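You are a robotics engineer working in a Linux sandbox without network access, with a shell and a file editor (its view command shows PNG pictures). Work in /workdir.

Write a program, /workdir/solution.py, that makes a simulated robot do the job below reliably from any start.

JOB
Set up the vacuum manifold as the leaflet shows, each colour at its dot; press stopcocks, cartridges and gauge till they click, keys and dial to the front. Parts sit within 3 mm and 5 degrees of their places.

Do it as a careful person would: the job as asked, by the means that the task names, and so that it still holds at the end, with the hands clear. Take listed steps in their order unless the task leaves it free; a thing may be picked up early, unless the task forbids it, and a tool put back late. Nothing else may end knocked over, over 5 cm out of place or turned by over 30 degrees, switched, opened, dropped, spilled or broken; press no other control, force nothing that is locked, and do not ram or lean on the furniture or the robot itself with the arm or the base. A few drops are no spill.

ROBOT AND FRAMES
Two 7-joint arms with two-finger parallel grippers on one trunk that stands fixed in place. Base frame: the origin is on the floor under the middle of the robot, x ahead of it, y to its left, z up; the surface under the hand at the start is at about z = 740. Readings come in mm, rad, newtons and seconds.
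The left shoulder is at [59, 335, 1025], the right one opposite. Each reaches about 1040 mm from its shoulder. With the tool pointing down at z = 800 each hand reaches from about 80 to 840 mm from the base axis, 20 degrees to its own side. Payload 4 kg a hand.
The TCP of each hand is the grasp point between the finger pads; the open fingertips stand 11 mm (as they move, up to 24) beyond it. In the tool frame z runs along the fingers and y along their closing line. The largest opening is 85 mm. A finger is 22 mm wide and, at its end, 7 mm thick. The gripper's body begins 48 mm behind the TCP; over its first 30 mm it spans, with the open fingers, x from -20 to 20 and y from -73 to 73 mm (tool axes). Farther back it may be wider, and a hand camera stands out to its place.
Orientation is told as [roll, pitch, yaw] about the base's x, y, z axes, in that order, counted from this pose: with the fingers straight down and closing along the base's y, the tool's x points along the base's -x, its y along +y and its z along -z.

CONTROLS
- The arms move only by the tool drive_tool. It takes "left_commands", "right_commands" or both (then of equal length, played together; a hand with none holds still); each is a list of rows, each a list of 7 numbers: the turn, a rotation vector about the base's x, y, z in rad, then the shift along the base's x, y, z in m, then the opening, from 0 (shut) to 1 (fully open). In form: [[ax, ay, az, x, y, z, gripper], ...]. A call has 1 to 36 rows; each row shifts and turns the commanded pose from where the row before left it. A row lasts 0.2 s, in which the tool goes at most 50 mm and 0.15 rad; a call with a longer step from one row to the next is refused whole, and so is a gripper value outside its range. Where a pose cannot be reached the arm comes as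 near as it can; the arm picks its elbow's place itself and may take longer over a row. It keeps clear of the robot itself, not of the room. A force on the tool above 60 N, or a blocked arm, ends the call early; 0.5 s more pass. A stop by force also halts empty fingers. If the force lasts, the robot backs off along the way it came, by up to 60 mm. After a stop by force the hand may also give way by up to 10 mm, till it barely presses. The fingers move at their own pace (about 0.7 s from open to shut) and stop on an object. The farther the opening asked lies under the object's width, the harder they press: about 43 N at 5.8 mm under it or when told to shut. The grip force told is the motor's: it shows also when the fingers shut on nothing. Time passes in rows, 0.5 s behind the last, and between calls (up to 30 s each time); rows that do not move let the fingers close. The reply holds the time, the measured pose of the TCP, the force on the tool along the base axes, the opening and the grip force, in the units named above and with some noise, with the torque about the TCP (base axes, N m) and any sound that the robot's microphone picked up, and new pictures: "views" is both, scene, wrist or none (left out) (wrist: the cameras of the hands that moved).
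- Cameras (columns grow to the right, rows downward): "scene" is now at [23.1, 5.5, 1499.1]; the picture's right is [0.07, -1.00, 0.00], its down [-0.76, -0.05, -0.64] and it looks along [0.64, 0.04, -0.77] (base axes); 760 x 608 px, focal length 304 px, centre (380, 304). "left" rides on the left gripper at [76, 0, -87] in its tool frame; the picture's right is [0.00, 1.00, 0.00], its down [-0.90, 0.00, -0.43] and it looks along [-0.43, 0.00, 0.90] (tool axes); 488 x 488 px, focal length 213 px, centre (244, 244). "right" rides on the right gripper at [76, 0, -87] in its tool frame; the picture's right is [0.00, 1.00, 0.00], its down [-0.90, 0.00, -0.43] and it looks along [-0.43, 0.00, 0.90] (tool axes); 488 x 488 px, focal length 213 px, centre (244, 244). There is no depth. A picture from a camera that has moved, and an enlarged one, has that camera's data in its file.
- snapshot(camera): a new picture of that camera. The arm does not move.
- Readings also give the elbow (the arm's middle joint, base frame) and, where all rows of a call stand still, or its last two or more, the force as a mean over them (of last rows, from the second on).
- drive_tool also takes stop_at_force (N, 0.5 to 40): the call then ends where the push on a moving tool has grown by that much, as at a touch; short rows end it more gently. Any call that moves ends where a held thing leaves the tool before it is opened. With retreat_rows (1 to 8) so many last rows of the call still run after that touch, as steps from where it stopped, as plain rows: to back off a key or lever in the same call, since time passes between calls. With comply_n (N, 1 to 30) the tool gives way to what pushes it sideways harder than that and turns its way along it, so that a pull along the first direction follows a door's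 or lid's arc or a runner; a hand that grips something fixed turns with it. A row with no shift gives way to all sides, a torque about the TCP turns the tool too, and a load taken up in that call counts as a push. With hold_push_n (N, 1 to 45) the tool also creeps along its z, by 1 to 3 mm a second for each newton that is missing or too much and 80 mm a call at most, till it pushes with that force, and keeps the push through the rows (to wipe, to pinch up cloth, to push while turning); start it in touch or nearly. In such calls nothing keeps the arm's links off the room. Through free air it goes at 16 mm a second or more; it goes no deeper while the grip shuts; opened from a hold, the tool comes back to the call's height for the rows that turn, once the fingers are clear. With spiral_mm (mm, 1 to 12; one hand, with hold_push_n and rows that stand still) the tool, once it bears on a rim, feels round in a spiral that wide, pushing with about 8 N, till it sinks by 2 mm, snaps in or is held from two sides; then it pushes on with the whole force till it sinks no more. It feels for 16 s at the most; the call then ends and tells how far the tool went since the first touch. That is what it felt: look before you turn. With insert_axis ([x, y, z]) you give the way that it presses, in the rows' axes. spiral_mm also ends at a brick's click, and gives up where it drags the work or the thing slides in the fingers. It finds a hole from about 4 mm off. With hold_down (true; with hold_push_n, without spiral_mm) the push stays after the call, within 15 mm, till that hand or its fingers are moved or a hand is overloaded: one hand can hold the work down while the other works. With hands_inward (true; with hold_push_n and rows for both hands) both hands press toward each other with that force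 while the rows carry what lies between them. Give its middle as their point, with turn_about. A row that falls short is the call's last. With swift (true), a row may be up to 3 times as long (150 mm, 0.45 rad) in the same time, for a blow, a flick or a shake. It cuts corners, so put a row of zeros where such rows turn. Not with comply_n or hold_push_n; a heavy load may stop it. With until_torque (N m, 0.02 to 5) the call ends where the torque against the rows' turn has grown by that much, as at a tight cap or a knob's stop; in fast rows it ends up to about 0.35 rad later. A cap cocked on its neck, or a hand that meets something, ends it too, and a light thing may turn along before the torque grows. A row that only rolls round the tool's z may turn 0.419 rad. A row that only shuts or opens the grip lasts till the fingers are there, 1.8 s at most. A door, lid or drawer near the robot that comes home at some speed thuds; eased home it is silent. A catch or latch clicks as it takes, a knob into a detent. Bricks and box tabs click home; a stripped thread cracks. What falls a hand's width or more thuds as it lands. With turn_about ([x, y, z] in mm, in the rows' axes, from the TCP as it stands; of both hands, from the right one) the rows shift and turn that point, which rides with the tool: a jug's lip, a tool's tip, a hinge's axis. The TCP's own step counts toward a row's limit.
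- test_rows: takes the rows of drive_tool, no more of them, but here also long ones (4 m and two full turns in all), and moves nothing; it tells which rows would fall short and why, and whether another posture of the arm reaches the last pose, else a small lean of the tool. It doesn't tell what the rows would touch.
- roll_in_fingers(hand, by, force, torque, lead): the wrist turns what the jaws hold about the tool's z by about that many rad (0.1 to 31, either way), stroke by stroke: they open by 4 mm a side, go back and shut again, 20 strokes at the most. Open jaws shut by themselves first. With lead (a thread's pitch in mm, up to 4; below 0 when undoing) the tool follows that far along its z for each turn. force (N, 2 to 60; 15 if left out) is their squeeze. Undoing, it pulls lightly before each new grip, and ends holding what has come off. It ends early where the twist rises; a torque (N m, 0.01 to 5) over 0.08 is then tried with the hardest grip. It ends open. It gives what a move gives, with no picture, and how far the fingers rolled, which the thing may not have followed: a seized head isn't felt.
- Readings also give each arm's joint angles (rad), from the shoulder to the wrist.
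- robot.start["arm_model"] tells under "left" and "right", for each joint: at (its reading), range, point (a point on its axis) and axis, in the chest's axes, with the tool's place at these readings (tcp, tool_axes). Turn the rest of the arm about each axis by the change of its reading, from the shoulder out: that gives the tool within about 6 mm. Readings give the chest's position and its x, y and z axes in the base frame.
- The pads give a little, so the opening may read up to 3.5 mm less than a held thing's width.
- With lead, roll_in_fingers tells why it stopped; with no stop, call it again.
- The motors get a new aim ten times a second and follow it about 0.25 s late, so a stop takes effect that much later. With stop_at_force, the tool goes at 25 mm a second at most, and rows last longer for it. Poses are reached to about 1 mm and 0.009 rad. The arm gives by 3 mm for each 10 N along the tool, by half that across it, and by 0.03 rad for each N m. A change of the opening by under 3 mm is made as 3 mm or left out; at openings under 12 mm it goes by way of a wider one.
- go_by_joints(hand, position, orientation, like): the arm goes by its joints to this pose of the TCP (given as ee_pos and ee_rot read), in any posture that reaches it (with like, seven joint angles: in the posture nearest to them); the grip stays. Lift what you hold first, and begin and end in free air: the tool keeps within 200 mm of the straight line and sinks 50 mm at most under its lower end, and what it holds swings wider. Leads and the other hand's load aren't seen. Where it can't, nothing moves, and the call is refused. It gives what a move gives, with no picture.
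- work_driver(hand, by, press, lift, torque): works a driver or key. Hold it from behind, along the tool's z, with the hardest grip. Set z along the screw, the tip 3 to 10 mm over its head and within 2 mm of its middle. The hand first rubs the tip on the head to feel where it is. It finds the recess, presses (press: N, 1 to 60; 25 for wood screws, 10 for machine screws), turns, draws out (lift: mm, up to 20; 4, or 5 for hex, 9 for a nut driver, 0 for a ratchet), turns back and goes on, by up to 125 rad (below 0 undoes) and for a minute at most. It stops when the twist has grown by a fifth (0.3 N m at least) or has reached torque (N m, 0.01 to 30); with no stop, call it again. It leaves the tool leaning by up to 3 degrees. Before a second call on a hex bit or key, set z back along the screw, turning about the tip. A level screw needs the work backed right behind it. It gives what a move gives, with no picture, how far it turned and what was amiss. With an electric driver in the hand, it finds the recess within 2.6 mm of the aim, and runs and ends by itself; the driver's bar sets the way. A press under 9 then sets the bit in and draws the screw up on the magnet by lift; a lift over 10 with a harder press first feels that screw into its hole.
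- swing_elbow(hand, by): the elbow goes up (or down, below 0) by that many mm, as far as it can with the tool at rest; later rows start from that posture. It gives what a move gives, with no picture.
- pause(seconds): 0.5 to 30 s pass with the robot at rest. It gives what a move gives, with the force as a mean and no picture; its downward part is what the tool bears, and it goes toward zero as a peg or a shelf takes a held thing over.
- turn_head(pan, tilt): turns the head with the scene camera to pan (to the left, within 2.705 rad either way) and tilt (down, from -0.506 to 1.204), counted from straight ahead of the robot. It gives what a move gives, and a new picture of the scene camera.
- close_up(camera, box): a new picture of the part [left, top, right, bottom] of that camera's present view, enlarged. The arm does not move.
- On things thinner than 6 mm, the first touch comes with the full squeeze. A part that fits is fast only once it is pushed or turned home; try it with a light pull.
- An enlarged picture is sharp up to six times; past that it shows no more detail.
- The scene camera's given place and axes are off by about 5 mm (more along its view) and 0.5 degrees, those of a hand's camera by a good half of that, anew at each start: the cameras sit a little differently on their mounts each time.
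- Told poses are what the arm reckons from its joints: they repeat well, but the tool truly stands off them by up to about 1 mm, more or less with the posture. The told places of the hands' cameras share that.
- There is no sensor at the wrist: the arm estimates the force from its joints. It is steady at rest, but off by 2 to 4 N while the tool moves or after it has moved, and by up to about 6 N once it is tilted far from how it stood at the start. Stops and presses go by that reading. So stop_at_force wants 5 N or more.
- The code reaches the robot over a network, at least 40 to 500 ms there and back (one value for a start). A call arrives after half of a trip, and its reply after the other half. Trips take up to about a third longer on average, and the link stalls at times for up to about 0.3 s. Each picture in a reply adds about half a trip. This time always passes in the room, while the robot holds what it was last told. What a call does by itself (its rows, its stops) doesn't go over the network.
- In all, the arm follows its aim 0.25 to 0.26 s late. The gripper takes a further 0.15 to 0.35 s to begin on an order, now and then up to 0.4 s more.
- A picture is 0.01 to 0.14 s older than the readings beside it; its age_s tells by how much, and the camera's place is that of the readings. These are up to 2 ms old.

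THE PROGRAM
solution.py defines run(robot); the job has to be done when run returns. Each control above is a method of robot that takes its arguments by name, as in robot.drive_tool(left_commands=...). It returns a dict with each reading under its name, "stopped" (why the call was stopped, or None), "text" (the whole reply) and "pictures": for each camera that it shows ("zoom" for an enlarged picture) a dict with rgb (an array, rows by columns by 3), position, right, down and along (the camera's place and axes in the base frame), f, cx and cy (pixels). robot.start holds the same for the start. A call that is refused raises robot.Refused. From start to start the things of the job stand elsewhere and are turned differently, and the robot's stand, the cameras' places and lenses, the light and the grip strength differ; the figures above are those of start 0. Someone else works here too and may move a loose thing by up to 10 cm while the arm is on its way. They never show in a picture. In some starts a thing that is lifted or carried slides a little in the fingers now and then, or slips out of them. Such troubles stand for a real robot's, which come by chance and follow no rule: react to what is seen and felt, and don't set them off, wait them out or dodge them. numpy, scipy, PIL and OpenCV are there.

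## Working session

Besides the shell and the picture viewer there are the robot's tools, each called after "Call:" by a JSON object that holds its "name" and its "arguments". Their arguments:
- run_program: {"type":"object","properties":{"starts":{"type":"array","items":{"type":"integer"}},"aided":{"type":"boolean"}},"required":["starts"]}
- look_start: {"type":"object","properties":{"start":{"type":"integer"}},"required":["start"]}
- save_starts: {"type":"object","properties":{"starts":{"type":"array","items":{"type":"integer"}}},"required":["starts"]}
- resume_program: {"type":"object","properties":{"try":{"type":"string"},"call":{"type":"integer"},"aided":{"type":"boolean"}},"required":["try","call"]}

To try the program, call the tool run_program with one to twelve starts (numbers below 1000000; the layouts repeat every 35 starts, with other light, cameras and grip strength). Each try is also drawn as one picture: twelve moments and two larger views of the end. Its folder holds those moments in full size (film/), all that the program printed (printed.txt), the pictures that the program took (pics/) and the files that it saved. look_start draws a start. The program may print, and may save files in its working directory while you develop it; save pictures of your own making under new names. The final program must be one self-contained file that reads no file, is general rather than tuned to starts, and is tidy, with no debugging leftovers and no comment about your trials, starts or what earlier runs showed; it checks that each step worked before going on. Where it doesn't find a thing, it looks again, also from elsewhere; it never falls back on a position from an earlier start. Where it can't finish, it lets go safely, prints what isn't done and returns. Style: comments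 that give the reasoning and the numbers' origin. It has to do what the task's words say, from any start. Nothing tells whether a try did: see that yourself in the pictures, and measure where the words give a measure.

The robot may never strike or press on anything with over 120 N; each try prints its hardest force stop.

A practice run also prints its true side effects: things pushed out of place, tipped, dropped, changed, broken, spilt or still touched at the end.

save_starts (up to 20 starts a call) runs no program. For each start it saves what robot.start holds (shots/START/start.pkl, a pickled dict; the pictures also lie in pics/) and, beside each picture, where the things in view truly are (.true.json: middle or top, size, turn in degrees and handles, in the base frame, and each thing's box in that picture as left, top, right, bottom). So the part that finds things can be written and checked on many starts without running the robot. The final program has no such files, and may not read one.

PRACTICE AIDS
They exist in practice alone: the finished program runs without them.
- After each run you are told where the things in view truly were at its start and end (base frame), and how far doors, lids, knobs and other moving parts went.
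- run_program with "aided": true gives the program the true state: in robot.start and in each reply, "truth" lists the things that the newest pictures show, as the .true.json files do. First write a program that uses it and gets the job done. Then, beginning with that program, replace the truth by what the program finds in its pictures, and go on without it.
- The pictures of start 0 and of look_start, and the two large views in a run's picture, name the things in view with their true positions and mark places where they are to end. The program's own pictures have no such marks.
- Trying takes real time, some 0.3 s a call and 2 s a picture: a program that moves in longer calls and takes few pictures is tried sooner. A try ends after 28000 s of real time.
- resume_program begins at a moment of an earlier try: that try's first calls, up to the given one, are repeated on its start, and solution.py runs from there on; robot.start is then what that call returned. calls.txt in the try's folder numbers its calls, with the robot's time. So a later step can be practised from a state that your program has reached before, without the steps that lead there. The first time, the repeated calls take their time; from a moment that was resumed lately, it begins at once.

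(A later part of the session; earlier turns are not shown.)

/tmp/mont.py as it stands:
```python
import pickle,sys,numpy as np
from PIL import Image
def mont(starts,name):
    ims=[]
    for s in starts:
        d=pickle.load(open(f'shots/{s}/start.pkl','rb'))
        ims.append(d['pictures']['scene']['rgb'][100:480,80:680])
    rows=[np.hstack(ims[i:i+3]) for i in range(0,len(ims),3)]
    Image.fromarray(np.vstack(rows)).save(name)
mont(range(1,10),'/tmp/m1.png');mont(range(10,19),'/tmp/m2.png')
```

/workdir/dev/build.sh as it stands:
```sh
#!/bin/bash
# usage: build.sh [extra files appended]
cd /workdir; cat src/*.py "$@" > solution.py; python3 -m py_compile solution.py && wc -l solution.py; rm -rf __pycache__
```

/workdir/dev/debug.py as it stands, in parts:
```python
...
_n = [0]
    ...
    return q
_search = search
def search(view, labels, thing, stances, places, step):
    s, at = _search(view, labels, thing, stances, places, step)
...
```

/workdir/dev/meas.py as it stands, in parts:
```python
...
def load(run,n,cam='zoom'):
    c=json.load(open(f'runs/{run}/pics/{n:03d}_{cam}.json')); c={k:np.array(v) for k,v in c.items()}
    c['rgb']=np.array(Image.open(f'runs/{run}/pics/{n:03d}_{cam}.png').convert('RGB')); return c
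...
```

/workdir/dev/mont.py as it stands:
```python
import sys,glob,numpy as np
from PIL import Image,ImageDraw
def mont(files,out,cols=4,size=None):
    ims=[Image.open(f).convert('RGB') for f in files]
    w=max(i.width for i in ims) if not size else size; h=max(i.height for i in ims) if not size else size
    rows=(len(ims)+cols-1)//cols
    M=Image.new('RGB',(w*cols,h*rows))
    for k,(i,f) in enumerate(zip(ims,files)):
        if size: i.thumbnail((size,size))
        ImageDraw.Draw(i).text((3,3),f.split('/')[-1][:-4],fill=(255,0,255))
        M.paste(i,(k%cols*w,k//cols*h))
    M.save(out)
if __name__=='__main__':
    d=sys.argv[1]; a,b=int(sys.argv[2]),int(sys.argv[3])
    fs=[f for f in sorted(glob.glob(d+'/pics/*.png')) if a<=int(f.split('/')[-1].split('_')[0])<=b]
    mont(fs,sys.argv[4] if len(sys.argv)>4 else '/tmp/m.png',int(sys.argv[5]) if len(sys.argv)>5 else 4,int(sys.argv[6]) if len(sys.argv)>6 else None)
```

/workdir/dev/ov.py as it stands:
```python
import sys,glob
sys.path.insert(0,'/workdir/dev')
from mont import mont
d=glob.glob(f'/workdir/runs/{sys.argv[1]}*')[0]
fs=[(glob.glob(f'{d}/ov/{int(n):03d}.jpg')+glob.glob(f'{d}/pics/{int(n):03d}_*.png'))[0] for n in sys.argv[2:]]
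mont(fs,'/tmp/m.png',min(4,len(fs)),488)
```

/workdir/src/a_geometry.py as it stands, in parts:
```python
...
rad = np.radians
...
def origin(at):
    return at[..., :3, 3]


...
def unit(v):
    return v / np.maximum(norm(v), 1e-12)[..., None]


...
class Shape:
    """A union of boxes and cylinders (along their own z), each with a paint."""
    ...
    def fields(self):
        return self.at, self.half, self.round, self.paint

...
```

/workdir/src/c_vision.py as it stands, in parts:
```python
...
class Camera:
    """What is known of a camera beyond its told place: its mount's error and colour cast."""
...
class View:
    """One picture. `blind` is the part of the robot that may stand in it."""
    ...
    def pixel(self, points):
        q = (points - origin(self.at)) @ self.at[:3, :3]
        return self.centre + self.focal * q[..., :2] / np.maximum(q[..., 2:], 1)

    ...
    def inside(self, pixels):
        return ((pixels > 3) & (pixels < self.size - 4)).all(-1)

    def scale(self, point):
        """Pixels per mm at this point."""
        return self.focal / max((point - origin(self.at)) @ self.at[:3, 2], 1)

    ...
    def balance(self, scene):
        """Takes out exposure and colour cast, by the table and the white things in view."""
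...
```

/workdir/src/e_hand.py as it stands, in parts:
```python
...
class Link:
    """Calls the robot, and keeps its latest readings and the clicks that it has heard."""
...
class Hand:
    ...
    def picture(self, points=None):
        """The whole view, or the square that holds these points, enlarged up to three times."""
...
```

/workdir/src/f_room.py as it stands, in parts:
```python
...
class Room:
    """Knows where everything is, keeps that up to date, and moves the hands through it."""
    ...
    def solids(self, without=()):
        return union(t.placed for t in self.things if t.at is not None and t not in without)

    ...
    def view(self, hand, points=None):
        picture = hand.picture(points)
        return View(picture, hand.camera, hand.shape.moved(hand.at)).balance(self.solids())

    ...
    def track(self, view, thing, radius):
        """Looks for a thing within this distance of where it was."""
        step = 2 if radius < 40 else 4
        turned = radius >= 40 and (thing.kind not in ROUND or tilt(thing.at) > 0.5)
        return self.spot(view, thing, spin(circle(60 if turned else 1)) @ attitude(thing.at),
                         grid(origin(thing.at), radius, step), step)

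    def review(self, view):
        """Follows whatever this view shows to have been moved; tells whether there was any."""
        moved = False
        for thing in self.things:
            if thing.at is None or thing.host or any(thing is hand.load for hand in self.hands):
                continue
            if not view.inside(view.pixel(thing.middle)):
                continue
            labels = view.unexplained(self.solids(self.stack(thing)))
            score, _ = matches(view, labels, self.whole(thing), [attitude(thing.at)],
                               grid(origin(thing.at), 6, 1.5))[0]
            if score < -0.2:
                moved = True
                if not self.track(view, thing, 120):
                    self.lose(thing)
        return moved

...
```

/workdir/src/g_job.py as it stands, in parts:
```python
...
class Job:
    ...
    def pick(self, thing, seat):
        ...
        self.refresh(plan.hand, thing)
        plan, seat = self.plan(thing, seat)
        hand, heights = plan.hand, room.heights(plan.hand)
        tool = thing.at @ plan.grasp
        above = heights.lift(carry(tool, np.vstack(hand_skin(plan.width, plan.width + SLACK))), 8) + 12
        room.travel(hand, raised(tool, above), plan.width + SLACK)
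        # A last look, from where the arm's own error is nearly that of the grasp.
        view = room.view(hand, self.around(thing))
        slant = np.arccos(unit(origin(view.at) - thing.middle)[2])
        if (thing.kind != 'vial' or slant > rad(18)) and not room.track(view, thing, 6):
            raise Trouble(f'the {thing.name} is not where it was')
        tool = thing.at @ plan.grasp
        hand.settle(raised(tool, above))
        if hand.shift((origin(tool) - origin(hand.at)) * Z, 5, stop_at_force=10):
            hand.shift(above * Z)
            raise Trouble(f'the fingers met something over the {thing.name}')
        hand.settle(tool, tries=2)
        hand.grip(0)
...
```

View /tmp/m.png

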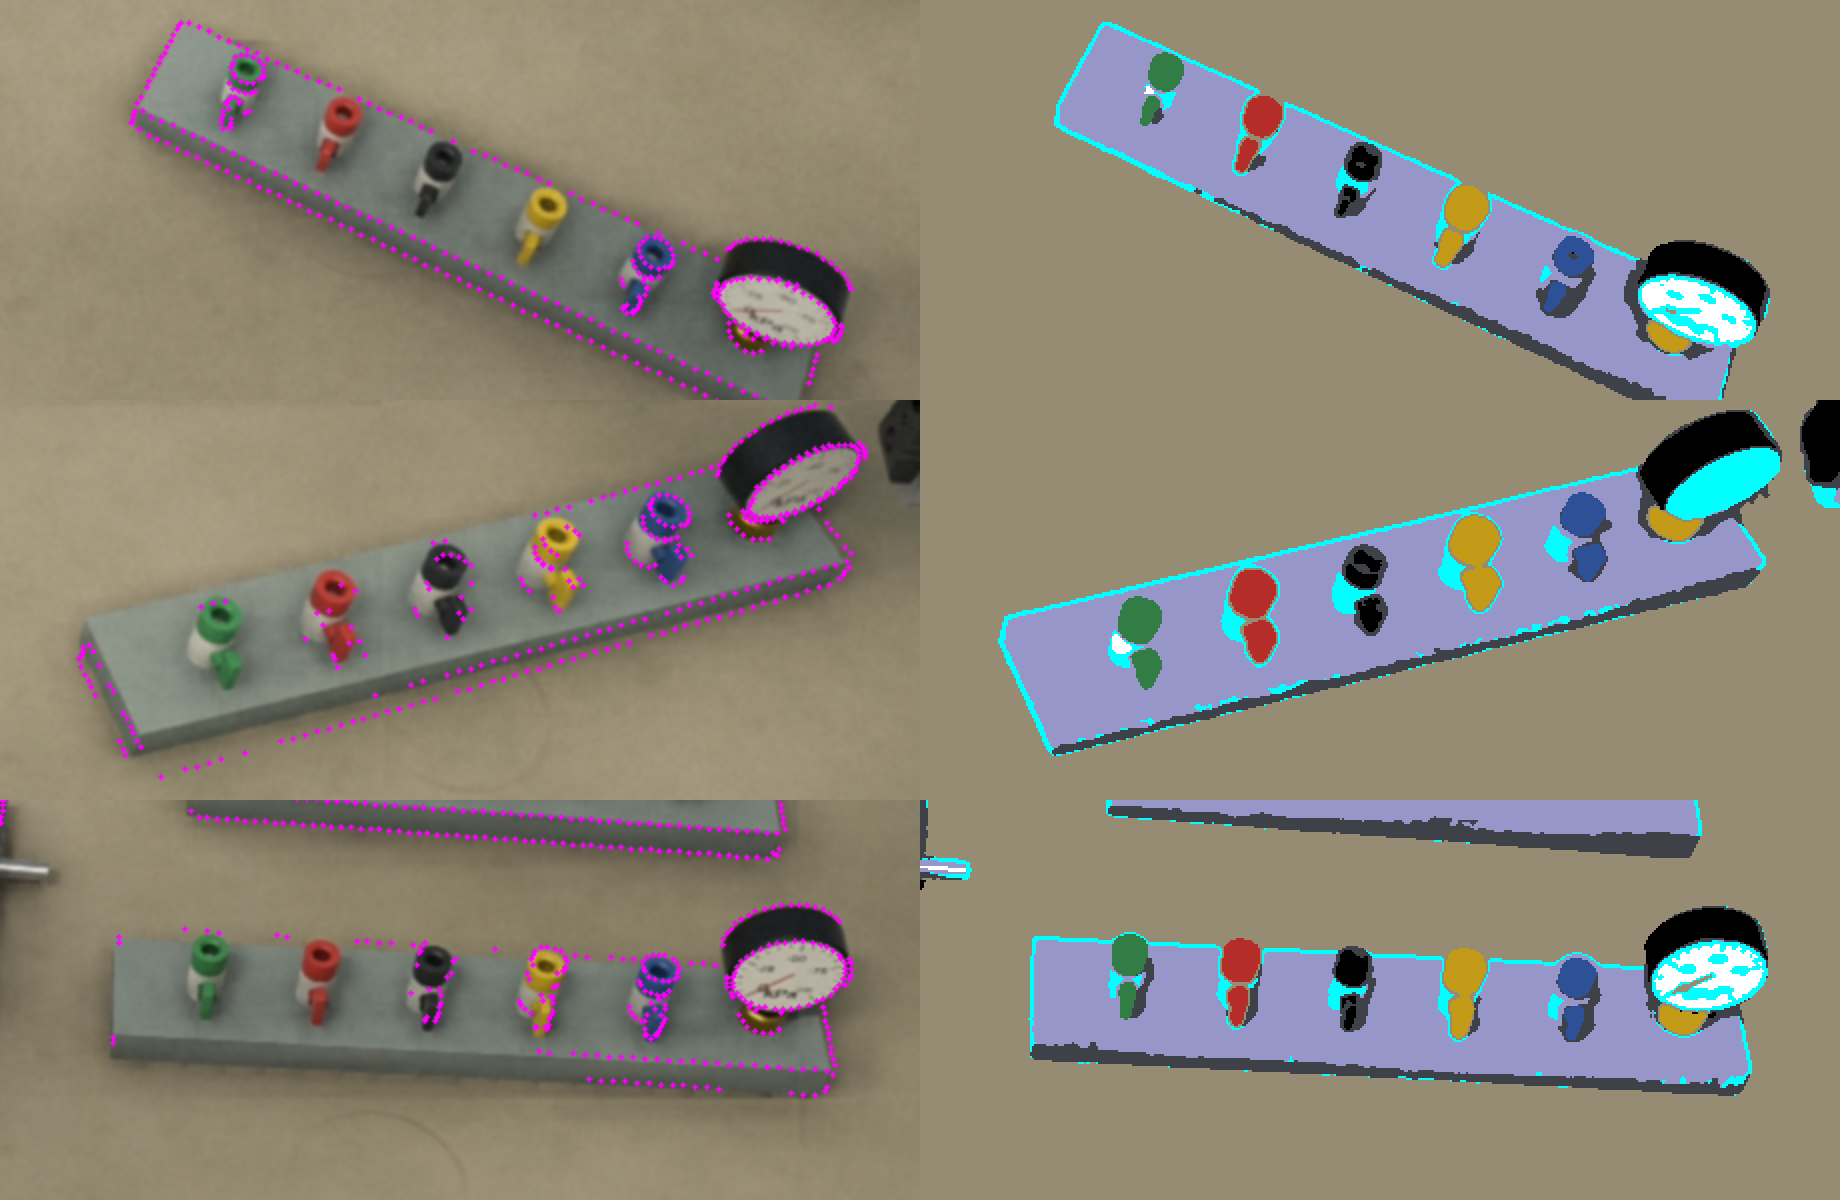

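```bash
cd /workdir && ls runs/013_start0 runs/013_start0/ov | head -40 | tr '\n' ' '; ls runs/013_start0/pics | head -40 | tr '\n' ' '; sed -i 's/^d=glob/import os\nif os.path.exists("\/tmp\/m.png"): os.remove("\/tmp\/m.png")\nd=glob/' dev/ov.py; python3 dev/ov.py 013 17 22 28
```

```text
runs/013_start0: calls.txt film film.png log.txt ov pics printed.txt solution.py  runs/013_start0/ov: 011.jpg 013.jpg 015.jpg 017.jpg 020.jpg 022.jpg 025.jpg 035.jpg 044.jpg 053.jpg 062.jpg 071.jpg 000_left.json 000_left.png 000_right.json 000_right.png 000_scene.json 000_scene.png 007_scene.json 007_scene.png 008_zoom.json 008_zoom.png 009_zoom.json 009_zoom.png 010_zoom.json 010_zoom.png 011_zoom.json 011_zoom.png 012_zoom.json 012_zoom.png 013_zoom.json 013_zoom.png 016_zoom.json 016_zoom.png 018_zoom.json 018_zoom.png 021_zoom.json 021_zoom.png 025_zoom.json 025_zoom.png 027_zoom.json 027_zoom.png 031_zoom.json 031_zoom.png 035_left.json 035_left.png 039_zoom.json 039_zoom.png 040_zoom.json 040_zoom.png 041_zoom.json 041_zoom.png Traceback (most recent call last):
  File "/workdir/dev/ov.py", line 7, in <module>
    fs=[(glob.glob(f'{d}/ov/{int(n):03d}.jpg')+glob.glob(f'{d}/pics/{int(n):03d}_*.png'))[0] for n in sys.argv[2:]]
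        ~~~~~~~~~~~~~~~~~~~~~~~~~~~~~~~~~~~~~~~~~~~~~~~~~~~~~~~~~~~~~~~~~~~~~~~~~~~~~~~~~^^^
IndexError: list index out of range
```

View /tmp/m.png

```text
The path /tmp/m.png does not exist. Please provide a valid path.
```

```bash
cd /workdir && python3 - <<'E'
p='dev/debug.py'; s=open(p).read()
s=s.replace("_search = search\n",'''_vinit, _balance, _rinit = View.__init__, View.balance, Room.__init__
_room = []
def _ri(self, link): _rinit(self, link); _room.append(self)
def _vi(self, picture, camera, blind): _vinit(self, picture, camera, blind); self.picture = picture
def _bal(self, scene):
    _balance(self, scene)
    self.canvas = np.clip(self.rgb[..., ::-1], 0, 255).astype(np.uint8).copy(); self.number = _n[0]
    cv2.imwrite(f'ov/{self.number:03d}.jpg', self.canvas)
    room = _room[0]
    pickle.dump(dict(picture=dict(self.picture, rgb=cv2.imencode('.jpg', self.picture['rgb'], [cv2.IMWRITE_JPEG_QUALITY, 97, cv2.IMWRITE_JPEG_SAMPLING_FACTOR, cv2.IMWRITE_JPEG_SAMPLING_FACTOR_444])[1]), mount=self.camera.mount, gain=self.camera.gain, blind=self.blind.fields(),
                     things=[(t.at, room.things.index(t.host) if t.host else None) for t in room.things], tools=[h.at for h in room.hands]), open(f'ov/{self.number:03d}.pkl', 'wb'))
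    return self
View.__init__, View.balance, Room.__init__ = _vi, _bal, _ri
_search = search
''')
open(p,'w').write(s)
E
cat >> dev/lib.py <<'E'
def saved(run,n):
    "the view and the room as they were at call n of a run"
    import pickle
    d=pickle.load(open(glob.glob(f'/workdir/runs/{run}*/ov/{n:03d}.pkl')[0],'rb'))
    class Rb: Refused=Exception; start=pickle.load(open('/workdir/shots/0/start.pkl','rb'))
    room=Room(Link(Rb)); cam=Camera(3,.3); cam.mount,cam.gain=d['mount'],d['gain']
    for t,(at,h) in zip(room.things,d['things']): t.at=at; t.host=None if h is None else room.things[h]
    room.tools=d['tools']; room.by={t.name:t for t in room.things}
    return View(dict(d['picture'],rgb=cv2.imdecode(d['picture']['rgb'],1)),cam,Shape(*d['blind'])).balance(room.solids()),room
E
python3 -c "
import sys; sys.path.insert(0,'dev')
from mont import mont
d='runs/013_start0/'
mont([d+'ov/013.jpg',d+'ov/017.jpg',d+'ov/022.jpg',d+'pics/035_left.png'],'/tmp/m.png',4,488)"
```

```text
(no output)
```

View /tmp/m.png

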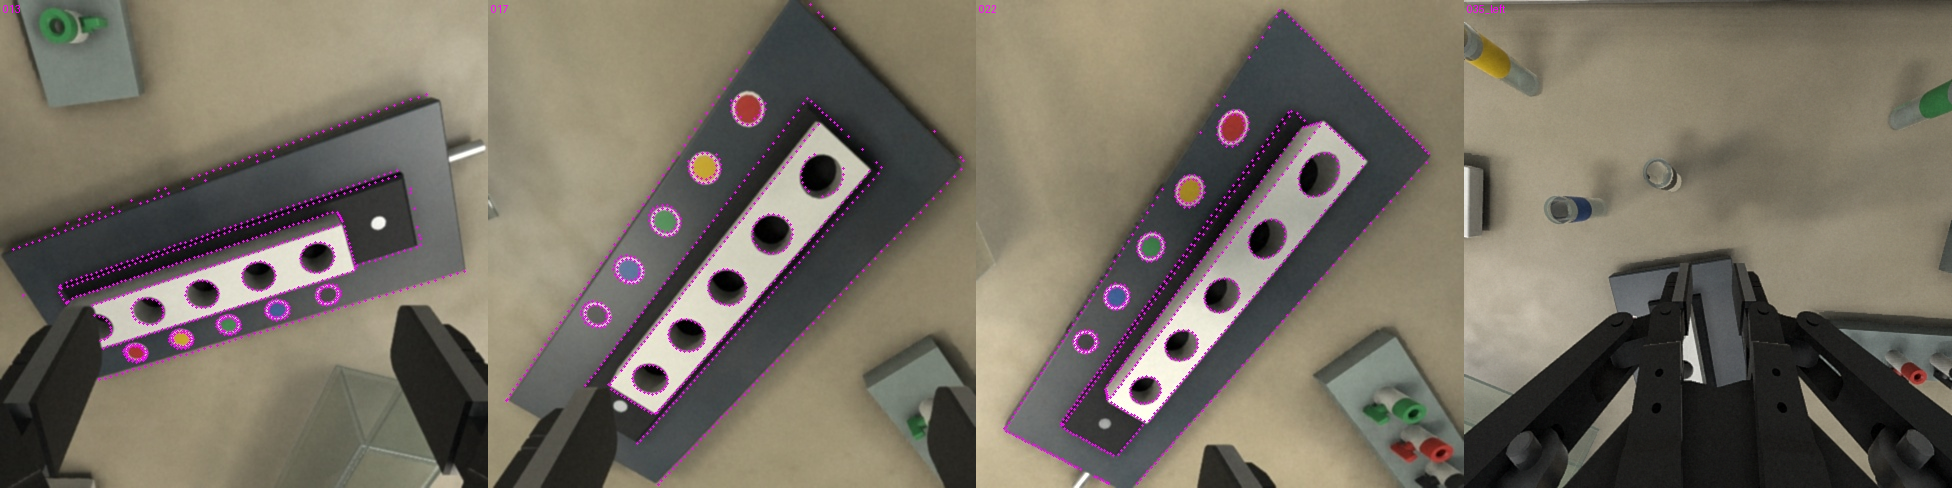

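```bash
cd /workdir && python3 - <<'E'
p='src/c_vision.py'; s=open(p).read()
s=s.replace('''    def scale(self, point):''','''    def shows(self, thing):
        """Whether the thing is in the picture. A vial seen along its axis is all but invisible."""
        slant = np.arccos(abs(unit(thing.middle - origin(self.at)) @ thing.at[:3, 2]))
        return self.inside(self.pixel(thing.middle)) and (thing.kind != 'vial' or slant > rad(18))

    def scale(self, point):''')
open(p,'w').write(s)
p='src/f_room.py'; s=open(p).read()
s=s.replace("            if not view.inside(view.pixel(thing.middle)):\n","            if not view.shows(thing):\n")
open(p,'w').write(s)
p='src/g_job.py'; s=open(p).read()
s=s.replace('''        slant = np.arccos(unit(origin(view.at) - thing.middle)[2])
        if (thing.kind != 'vial' or slant > rad(18)) and not room.track(view, thing, 6):''','''        if view.shows(thing) and not room.track(view, thing, 6):''')
open(p,'w').write(s)
E
dev/build.sh dev/debug.py
```

```text
1595 solution.py
```

Call:
{"name": "run_program", "arguments": {"starts": [0]}}

```text
start 0: the program ran to its end; ended at 571 s after 327 calls; force stops 0; side effects: none; picture: runs/014_start0/film.png
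truly, at the start (base frame, mm): manifold base middle [551.0, 89.0, 759.0], turned -172.0 degrees; red catch vial middle [768.0, -178.0, 766.0], turned -8.0 degrees; yellow catch vial middle [843.0, 216.0, 766.0], turned -2.0 degrees; green catch vial middle [815.0, -82.0, 766.0], turned -72.0 degrees; blue catch vial middle [746.0, 172.0, 766.0], turned -84.0 degrees; black catch vial middle [768.0, 107.0, 766.0], turned 121.0 degrees; glass chamber middle [534.0, 310.0, 775.0], turned -118.0 degrees; manifold top plate middle [776.0, 379.0, 754.0], turned 77.0 degrees; red luer stopcock middle [602.0, -95.0, 765.0], turned -95.0 degrees; red silica cartridge middle [697.0, -345.0, 780.0], turned -94.0 degrees; yellow luer stopcock middle [595.0, -179.0, 765.0], turned -95.0 degrees; yellow silica cartridge middle [702.0, -261.0, 780.0], turned -94.0 degrees; green luer stopcock middle [606.0, -54.0, 765.0], turned -95.0 degrees; green silica cartridge middle [705.0, -219.0, 780.0], turned -94.0 degrees; blue luer stopcock middle [592.0, -221.0, 765.0], turned -95.0 degrees; blue silica cartridge middle [707.0, -177.0, 780.0], turned -94.0 degrees
truly, at the end (base frame, mm): manifold base middle [551.0, 89.0, 759.0], turned -172.0 degrees; red catch vial middle [648.0, 103.0, 787.0], turned 28.0 degrees; yellow catch vial middle [614.0, 98.0, 787.0], turned 35.0 degrees; green catch vial middle [581.0, 93.0, 787.0], turned -86.0 degrees; blue catch vial middle [547.0, 88.0, 787.0], turned 4.0 degrees; black catch vial middle [514.0, 83.0, 787.0], turned 161.0 degrees; glass chamber middle [561.0, 90.0, 789.0], turned -172.0 degrees; manifold top plate middle [469.0, 479.0, 754.0], turned -156.0 degrees; red luer stopcock middle [602.0, -95.0, 765.0], turned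 -95.0 degrees; red silica cartridge middle [697.0, -345.0, 780.0], turned -94.0 degrees; yellow luer stopcock middle [595.0, -179.0, 765.0], turned -95.0 degrees; yellow silica cartridge middle [702.0, -261.0, 780.0], turned -94.0 degrees; green luer stopcock middle [606.0, -54.0, 765.0], turned -95.0 degrees; green silica cartridge middle [705.0, -219.0, 780.0], turned -94.0 degrees; blue luer stopcock middle [592.0, -221.0, 765.0], turned -95.0 degrees; blue silica cartridge middle [707.0, -177.0, 780.0], turned -94.0 degrees
blue vial clicked False
the blue vial does not show in its place
something near the blue vial has been moved
the blue vial is not where it was
blue vial clicked False
the blue vial does not show in its place
blue vial clicked False
blue vial [-0.6 -0.9  2.8] [ 0.9 -1.3 -7.1] 1.6
red vial clicked False
red vial [-0.3  0.3  1.2] [-0.5  0.1  5. ] 0.6
something near the black vial has been moved
something near the black vial has been moved
something near the black vial has been moved
black vial clicked False
black vial [ 0.3 -0.3  0.1] [ 0.7  0.1 -2.9] 0.7
green vial clicked False
green vial [-0.3 -1.   3.9] [ 0.1 -1.7 -5.7] 1.7
yellow vial clicked False
the yellow vial does not show in its place
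yellow vial clicked False
yellow vial [0.9 0.1 2.2] [ 0.7  0.7 -6.8] 1.0
chamber clicked False
chamber [-0.8 -0.2  0.6] [-1.1  0.1 -0.3] 1.1
something near the base has been moved
something near the base has been moved
something near the base has been moved
something near the base has been moved
the left hand did not get there (stopped in row 11 (left hand): the held thing left the tool; the commanded pose is now the measured one)
something near the base has been moved
gave up on the plate
```

```bash
cd /workdir && cat > dev/lg.sh <<'E'
#!/bin/bash
# lg.sh run from to : log between two call numbers
awk -v a=$2 -v b=$3 '/^[0-9]+ /{n=$1} n>=a && n<=b' /workdir/runs/$1*/log.txt | grep -v "'camera': 'scene'" | sed -E "s/ q \[[^]]*\]//; s/\{'camera': //; s/  +/ /g; s/\[ /[/g; s/ \]/]/g; s/, /,/g; s/the commanded pose is now the measured one//" | cut -c1-170
E
chmod +x dev/lg.sh; dev/lg.sh 014 26 50; grep -n -B3 '>>>.*\(show\|moved\|not where\)' runs/014_start0/log.txt | grep -E 'close_up|snapshot|>>>|search|fit' | cut -c1-130 | sed -E 's/^[0-9]+[-:]//; s/  +/ /g'
```

```text
26 t79 r drive 25 [-32.2 -370. 101.8] at [421.0,-330.2,999.7] F [0.1,-0.4,1.2] w 85.1 0.1
27 t84 l drive 19 [367.7 -287.7 -174.1] at [746.7,271.1,825.8] F [1.1,1.0,0.6] w 25.3 0.0
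28 snapshot 'left'}
 search blue vial 121 0.54 [745.4 172.6 740.]
 fit blue vial q0.85 d [0.71 -1.08 0.] [0. 0. 6.] at [746.1 171.5 740.] 20.6
== plan blue vial cpu18
 plan left cost 0.2 width 17.3 lean 15 direct
29 t86 l drive 7 [-3. -97.6 4.6] at [743.8,173.1,830.5] F [1.7,1.0,0.4] w 25.3 0.0
30 close_up 'left','box': [167,179,329,341]}
31 t88 l drive 8 [0. 0. -36.1] at [743.7,173.5,794.3] F [1.6,0.6,0.9] w 25.3 0.2
32 t90 l drive 1 [0. 0. 0.] at [744.7,173.6,794.4] F [1.8,0.8,1.1] w 17.6 42.1
33 close_up 'left','box': [169,194,331,356]}
 fit blue vial q0.65 d [0.8 -0.21 0.] [0. -0. 3.6] at [747.4 171.8 740.] 24.2
34 t91 l drive 4 [0. 0. 23.] at [744.2,173.9,818.6] F [1.2,2.2,1.3] w 17.6 43.0
== approach left cpu18
35 t94 l drive 14 [-196.9 -83.1 29.9] at [547.3,91.2,847.8] F [2.0,0.9,0.8] w 17.6 43.3
36 close_up 'left','box': [166,188,328,350]}
 fit base q0.88 d [-0.6 -0.98 0.] [0. 0. 0.2] at [561. 88.6 740.] -171.8
 fit blue vial q0.51 d [-0.28 0.38 0.3] [0.6 0. 3.7] at [547.5 88.4 793.7] -18.3
37 t96 l drive 1 [-0.1 -1.3 0.3] at [547.7,90.1,848.2] F [2.4,1.8,0.8] w 17.6 42.5
38 t97 l drive 3 [0. 0. -11.] at [546.8,89.9,836.1] F [1.8,2.9,1.8] w 17.6 42.7
39 close_up 'left','box': [167,189,329,351]}
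 fit base q0.84 d [0.11 -0.16 0.] [0. 0. 0.] at [561.1 88.4 740.] -171.7
 fit blue vial q0.56 d [0.35 -0.07 -0.01] [0. 0. -0.] at [547.1 86.5 782.] -21.7
== enter left cpu19
40 t101 l drive 14 [0. 0. -26.] at [547.3,89.6,815.6] F [1.9,2.1,1.2] w 17.6 42.8 stopped in row 14 (left hand): the force on the tool changed by as much as was asked; th
41 t102 l drive 1 [0. 0. 0.] at [547.3,89.6,815.5] F [2.0,2.0,0.6] w 25.6 0.1
42 t103 l drive 4 [0. 0. 38.6] at [547.1,89.5,854.6] F [-0.4,0.2,0.5] w 25.6 0.0
>>> blue vial clicked False
== check left blue vial cpu19
43 t110 l drive 28 [0.3 -53.1 -7.6] at [547.5,36.5,845.9] F [2.6,2.4,0.7] w 25.6 0.0
44 close_up 'left','box': [127,117,289,279]}
 fit base q0.75 d [-0.43 0.72 0.] [0. 0. -0.] at [560.7 89.2 740.] -171.7
 fit blue vial q0.43 d [0.58 0. -0.39] [-0.2 -0.1 -6.3] at [547.6 87.2 760.6] -28.0
>>> the blue vial does not show in its place
== pick blue vial cpu19
== plan blue vial cpu19
 plan left cost 0.0 width 17.3 lean 0 direct
45 t117 l drive 31 [49.5 50.7 1.1] at [597.1,87.2,847.8] F [2.0,-0.4,0.0] w 25.6 0.0
46 snapshot 'left'}
 search blue vial 121 0.26 [551. 87.2 761.]
 fit blue vial q0.44 d [-2.26 -0.27 0.] [0. 0. 1.1] at [548.8 86.9 761.] -20.7
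 search base 3081 0.06 [559.7 89.2 740.]
>>> something near the blue vial has been moved
== survey cpu20
47 t124 l drive 30 [-217.1 472.8 152.2] at [380.0,560.0,1001.3] F [1.3,0.8,-0.5] w 25.6 0.0
44 close_up {'camera': 'left', 'box': [127, 117, 289, 279]}
 fit base q0.75 d [-0.43 0.72 0. ] [ 0. 0. -0.] at [560.7 89.2 740. ] -171.7
 fit blue vial q0.43 d [ 0.58 0. -0.39] [-0.2 -0.1 -6.3] at [547.6 87.2 760.6] -28.0
>>> the blue vial does not show in its place
 search blue vial 121 0.26 [551. 87.2 761. ]
 fit blue vial q0.44 d [-2.26 -0.27 0. ] [0. 0. 1.1] at [548.8 86.9 761. ] -20.7
 search base 3081 0.06 [559.7 89.2 740. ]
>>> something near the blue vial has been moved
57 close_up {'camera': 'left', 'box': [168, 162, 330, 324]}
 search blue vial 29 0.25 [548.3 84.9 761. ]
 fit blue vial q0.43 d [-1.59 1.02 0. ] [ 0. 0. -3.1] at [546.7 85.9 761. ] -25.1
>>> the blue vial is not where it was
82 close_up {'camera': 'left', 'box': [128, 116, 290, 278]}
 fit base q0.77 d [-0.53 0.62 0. ] [0. 0. 0.] at [560.6 89.3 740. ] -171.7
 fit blue vial q0.36 d [ 0.59 -0.33 1.64] [-0.1 1.6 -8.8] at [547.5 87. 762.6] -0.5
>>> the blue vial does not show in its place
134 snapshot {'camera': 'left'}
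 search black vial 121 0.14 [768.6 104.5 740. ]
 search black vial 3081 0.12 [768.6 104.5 740. ]
>>> something near the black vial has been moved
143 snapshot {'camera': 'left'}
 search black vial 121 0.19 [768.7 104.5 740. ]
 search black vial 3081 0.17 [768.7 104.5 740. ]
>>> something near the black vial has been moved
152 snapshot {'camera': 'left'}
 search black vial 121 0.18 [769.7 105.5 740. ]
 search black vial 3081 0.18 [769.7 105.5 740. ]
>>> something near the black vial has been moved
228 close_up {'camera': 'left', 'box': [229, 139, 391, 301]}
 fit base q0.71 d [0.32 0.13 0. ] [ 0. 0. -0.2] at [560.9 89.1 740. ] -171.9
 fit yellow vial q0.36 d [0.42 0.3 2.4 ] [0.1 1.1 5.7] at [615. 97.1 763.4] 28.8
>>> the yellow vial does not show in its place
285 snapshot {'camera': 'left'}
 search base 121 0.01 [565.1 86.9 740. ]
 search base 3081 0.04 [511.1 65.9 740. ]
>>> something near the base has been moved
295 snapshot {'camera': 'left'}
 search base 121 0.03 [556.6 101.6 740. ]
 search base 3081 0.05 [531.6 81.6 740. ]
>>> something near the base has been moved
305 snapshot {'camera': 'left'}
 search base 121 0.01 [552.6 96.6 740. ]
 search base 3081 0.05 [536.6 64.6 740. ]
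>>> something near the base has been moved
315 snapshot {'camera': 'left'}
 search base 121 0.03 [559.6 73.6 740. ]
 search base 3081 0.03 [451.6 110.6 740. ]
>>> something near the base has been moved
326 snapshot {'camera': 'left'}
 search base 121 0.05 [560.6 89.6 740. ]
 search base 3081 0.04 [560.6 90.6 740. ]
>>> something near the base has been moved
```

```bash
cd /workdir && dev/lg.sh 014 268 286 | cut -c1-140; dev/lg.sh 014 314 328 | cut -c1-200; python3 dev/ov.py 014 33 36 39 44 46 134 228 284
```

```text
268 t452 l drive 1 [-0.3 -0.7 0.3] at [558.9,88.9,829.3] F [0.8,2.0,-3.6] w 57.9 42.2
269 t454 l drive 8 [0. 0. -15.6] at [557.5,88.4,818.7] F [-1.0,1.9,-1.5] w 57.9 42.1 stopped in row 8 (left hand): the force on the tool cha
270 t455 l drive 1 [0. 0. 0.] at [559.5,88.9,818.9] F [0.8,1.1,1.0] w 66.6 0.0
271 t456 l drive 4 [0. 0. 37.7] at [559.3,88.9,856.3] F [1.2,2.1,-0.1] w 66.6 0.0
>>> chamber clicked False
== check left chamber cpu42
272 t459 l drive 11 [1.2 -0.1 32.7] at [560.8,88.6,889.7] F [1.5,1.4,0.1] w 66.6 0.1
273 close_up 'left','box': [106,19,440,353]}
 fit base q0.71 d [0.55 0.11 0.] [0. 0. 0.1] at [561.1 88.9 740.] -171.7
 fit chamber q0.69 d [0.8 0.35 0.56] [1.1 0. -0.3] at [561.9 89.3 754.6] -172.0
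>>> chamber [-0.8 -0.2 0.6] [-1.1 0.1 -0.3] 1.1
== install plate cpu42
== pick plate cpu42
== plan plate cpu42
 plan left cost 1.7 width 58 lean 15 direct
274 t465 l drive 22 [168.2 289.9 4.3] at [728.4,378.9,892.7] F [1.9,1.1,-0.3] w 66.6 0.0
275 snapshot 'left'}
 search plate 121 0.49 [778. 376.5 740.]
 fit plate q0.97 d [-1.42 0.57 0.] [0. 0. 0.1] at [776.6 377.1 740.] 76.6
== plan plate cpu42
 plan left cost 1.6 width 58 lean 15 direct
276 t467 l drive 8 [47.8 -3.6 -102.] at [776.2,375.1,791.1] F [1.5,1.4,-0.3] w 66.6 0.0
277 close_up 'left','box': [0,0,488,488]}
 search plate 29 0.52 [775.6 377.1 740.]
 fit plate q0.92 d [0.74 -0.08 0.] [0. 0. -0.1] at [776.3 377. 740.] 76.6
278 t469 l drive 5 [0. 0. -22.6] at [776.6,374.8,768.3] F [1.9,1.5,1.3] w 66.6 0.1
279 t470 l drive 1 [-0.7 0.4 0.2] at [775.5,375.7,768.5] F [2.7,1.9,1.0] w 66.6 0.1
280 t472 l drive 1 [0. 0. 0.] at [775.5,375.2,768.3] F [3.6,1.3,1.1] w 57.9 42.2
281 close_up 'left','box': [0,0,488,488]}
 fit plate q0.90 d [0.41 0.06 0.] [0. 0. 0.4] at [776.4 377.2 740.] 77.0
282 t473 l drive 2 [0. 0. 10.] at [775.5,375.3,778.8] F [2.8,0.4,-1.4] w 57.9 42.5
== approach left cpu43
283 t480 l drive 30 [-212.3 -286.4 88.5] at [562.8,88.9,867.1] F [1.2,2.7,-1.9] w 57.9 42.6
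284 close_up 'left','box': [0,0,488,488]}
 fit base q0.00 d [0. 0. 0.] [0. 0. 0.] at [561.1 88.9 740.] -171.7
285 snapshot 'left'}
 search base 121 0.01 [565.1 86.9 740.]
 search base 3081 0.04 [511.1 65.9 740.]
>>> something near the base has been moved
== survey cpu44
286 t489 l drive 34 [-182.8 471.1 132.9] at [380.5,559.9,998.8] F [1.4,0.9,-0.7] w 57.9 42.4
314 close_up 'left','box': [0,0,488,488]}
 fit base q0.00 d [0. 0. 0.] [0. 0. 0.] at [561.6 89.6 740.] -171.9
315 snapshot 'left'}
 search base 121 0.03 [559.6 73.6 740.]
 search base 3081 0.03 [451.6 110.6 740.]
>>> something near the base has been moved
== survey cpu59
316 t550 l drive 34 [-183.9 469.9 133.5] at [380.0,559.6,999.4] F [2.0,-0.7,-0.8] w 57.9 42.4
 search base 18715 0.44 [562. 90. 740.]
 fit base q0.92 d [-0.38 -0.44 0.] [0. 0. 0.6] at [561.6 89.6 740.] -171.9
== approach left cpu62
323 t556 l drive 34 [183.8 -470.1 -132.1] at [479.0,465.7,962.5] F [1.9,0.5,0.1] w 4.8 0.0 stopped in row 11 (left hand): the held thing left the tool; 
>>> the left hand did not get there (stopped in row 11 (left hand): the held thing left the tool; )
== approach left cpu62
324 t562 l drive 28 [84.8 -376.2 -95.2] at [563.5,88.9,866.4] F [1.2,1.6,0.6] w 0.0 33.5
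325 close_up 'left','box': [0,0,488,488]}
 fit base q0.00 d [0. 0. 0.] [0. 0. -0.] at [561.6 89.6 740.] -171.9
326 snapshot 'left'}
 search base 121 0.05 [560.6 89.6 740.]
 search base 3081 0.04 [560.6 90.6 740.]
>>> something near the base has been moved
>>> gave up on the plate
327 t571 l drive 34 [-183.5 471.1 133.6] at [380.2,560.9,1001.5] F [1.1,0.7,-0.1] w 0.0 32.8
```

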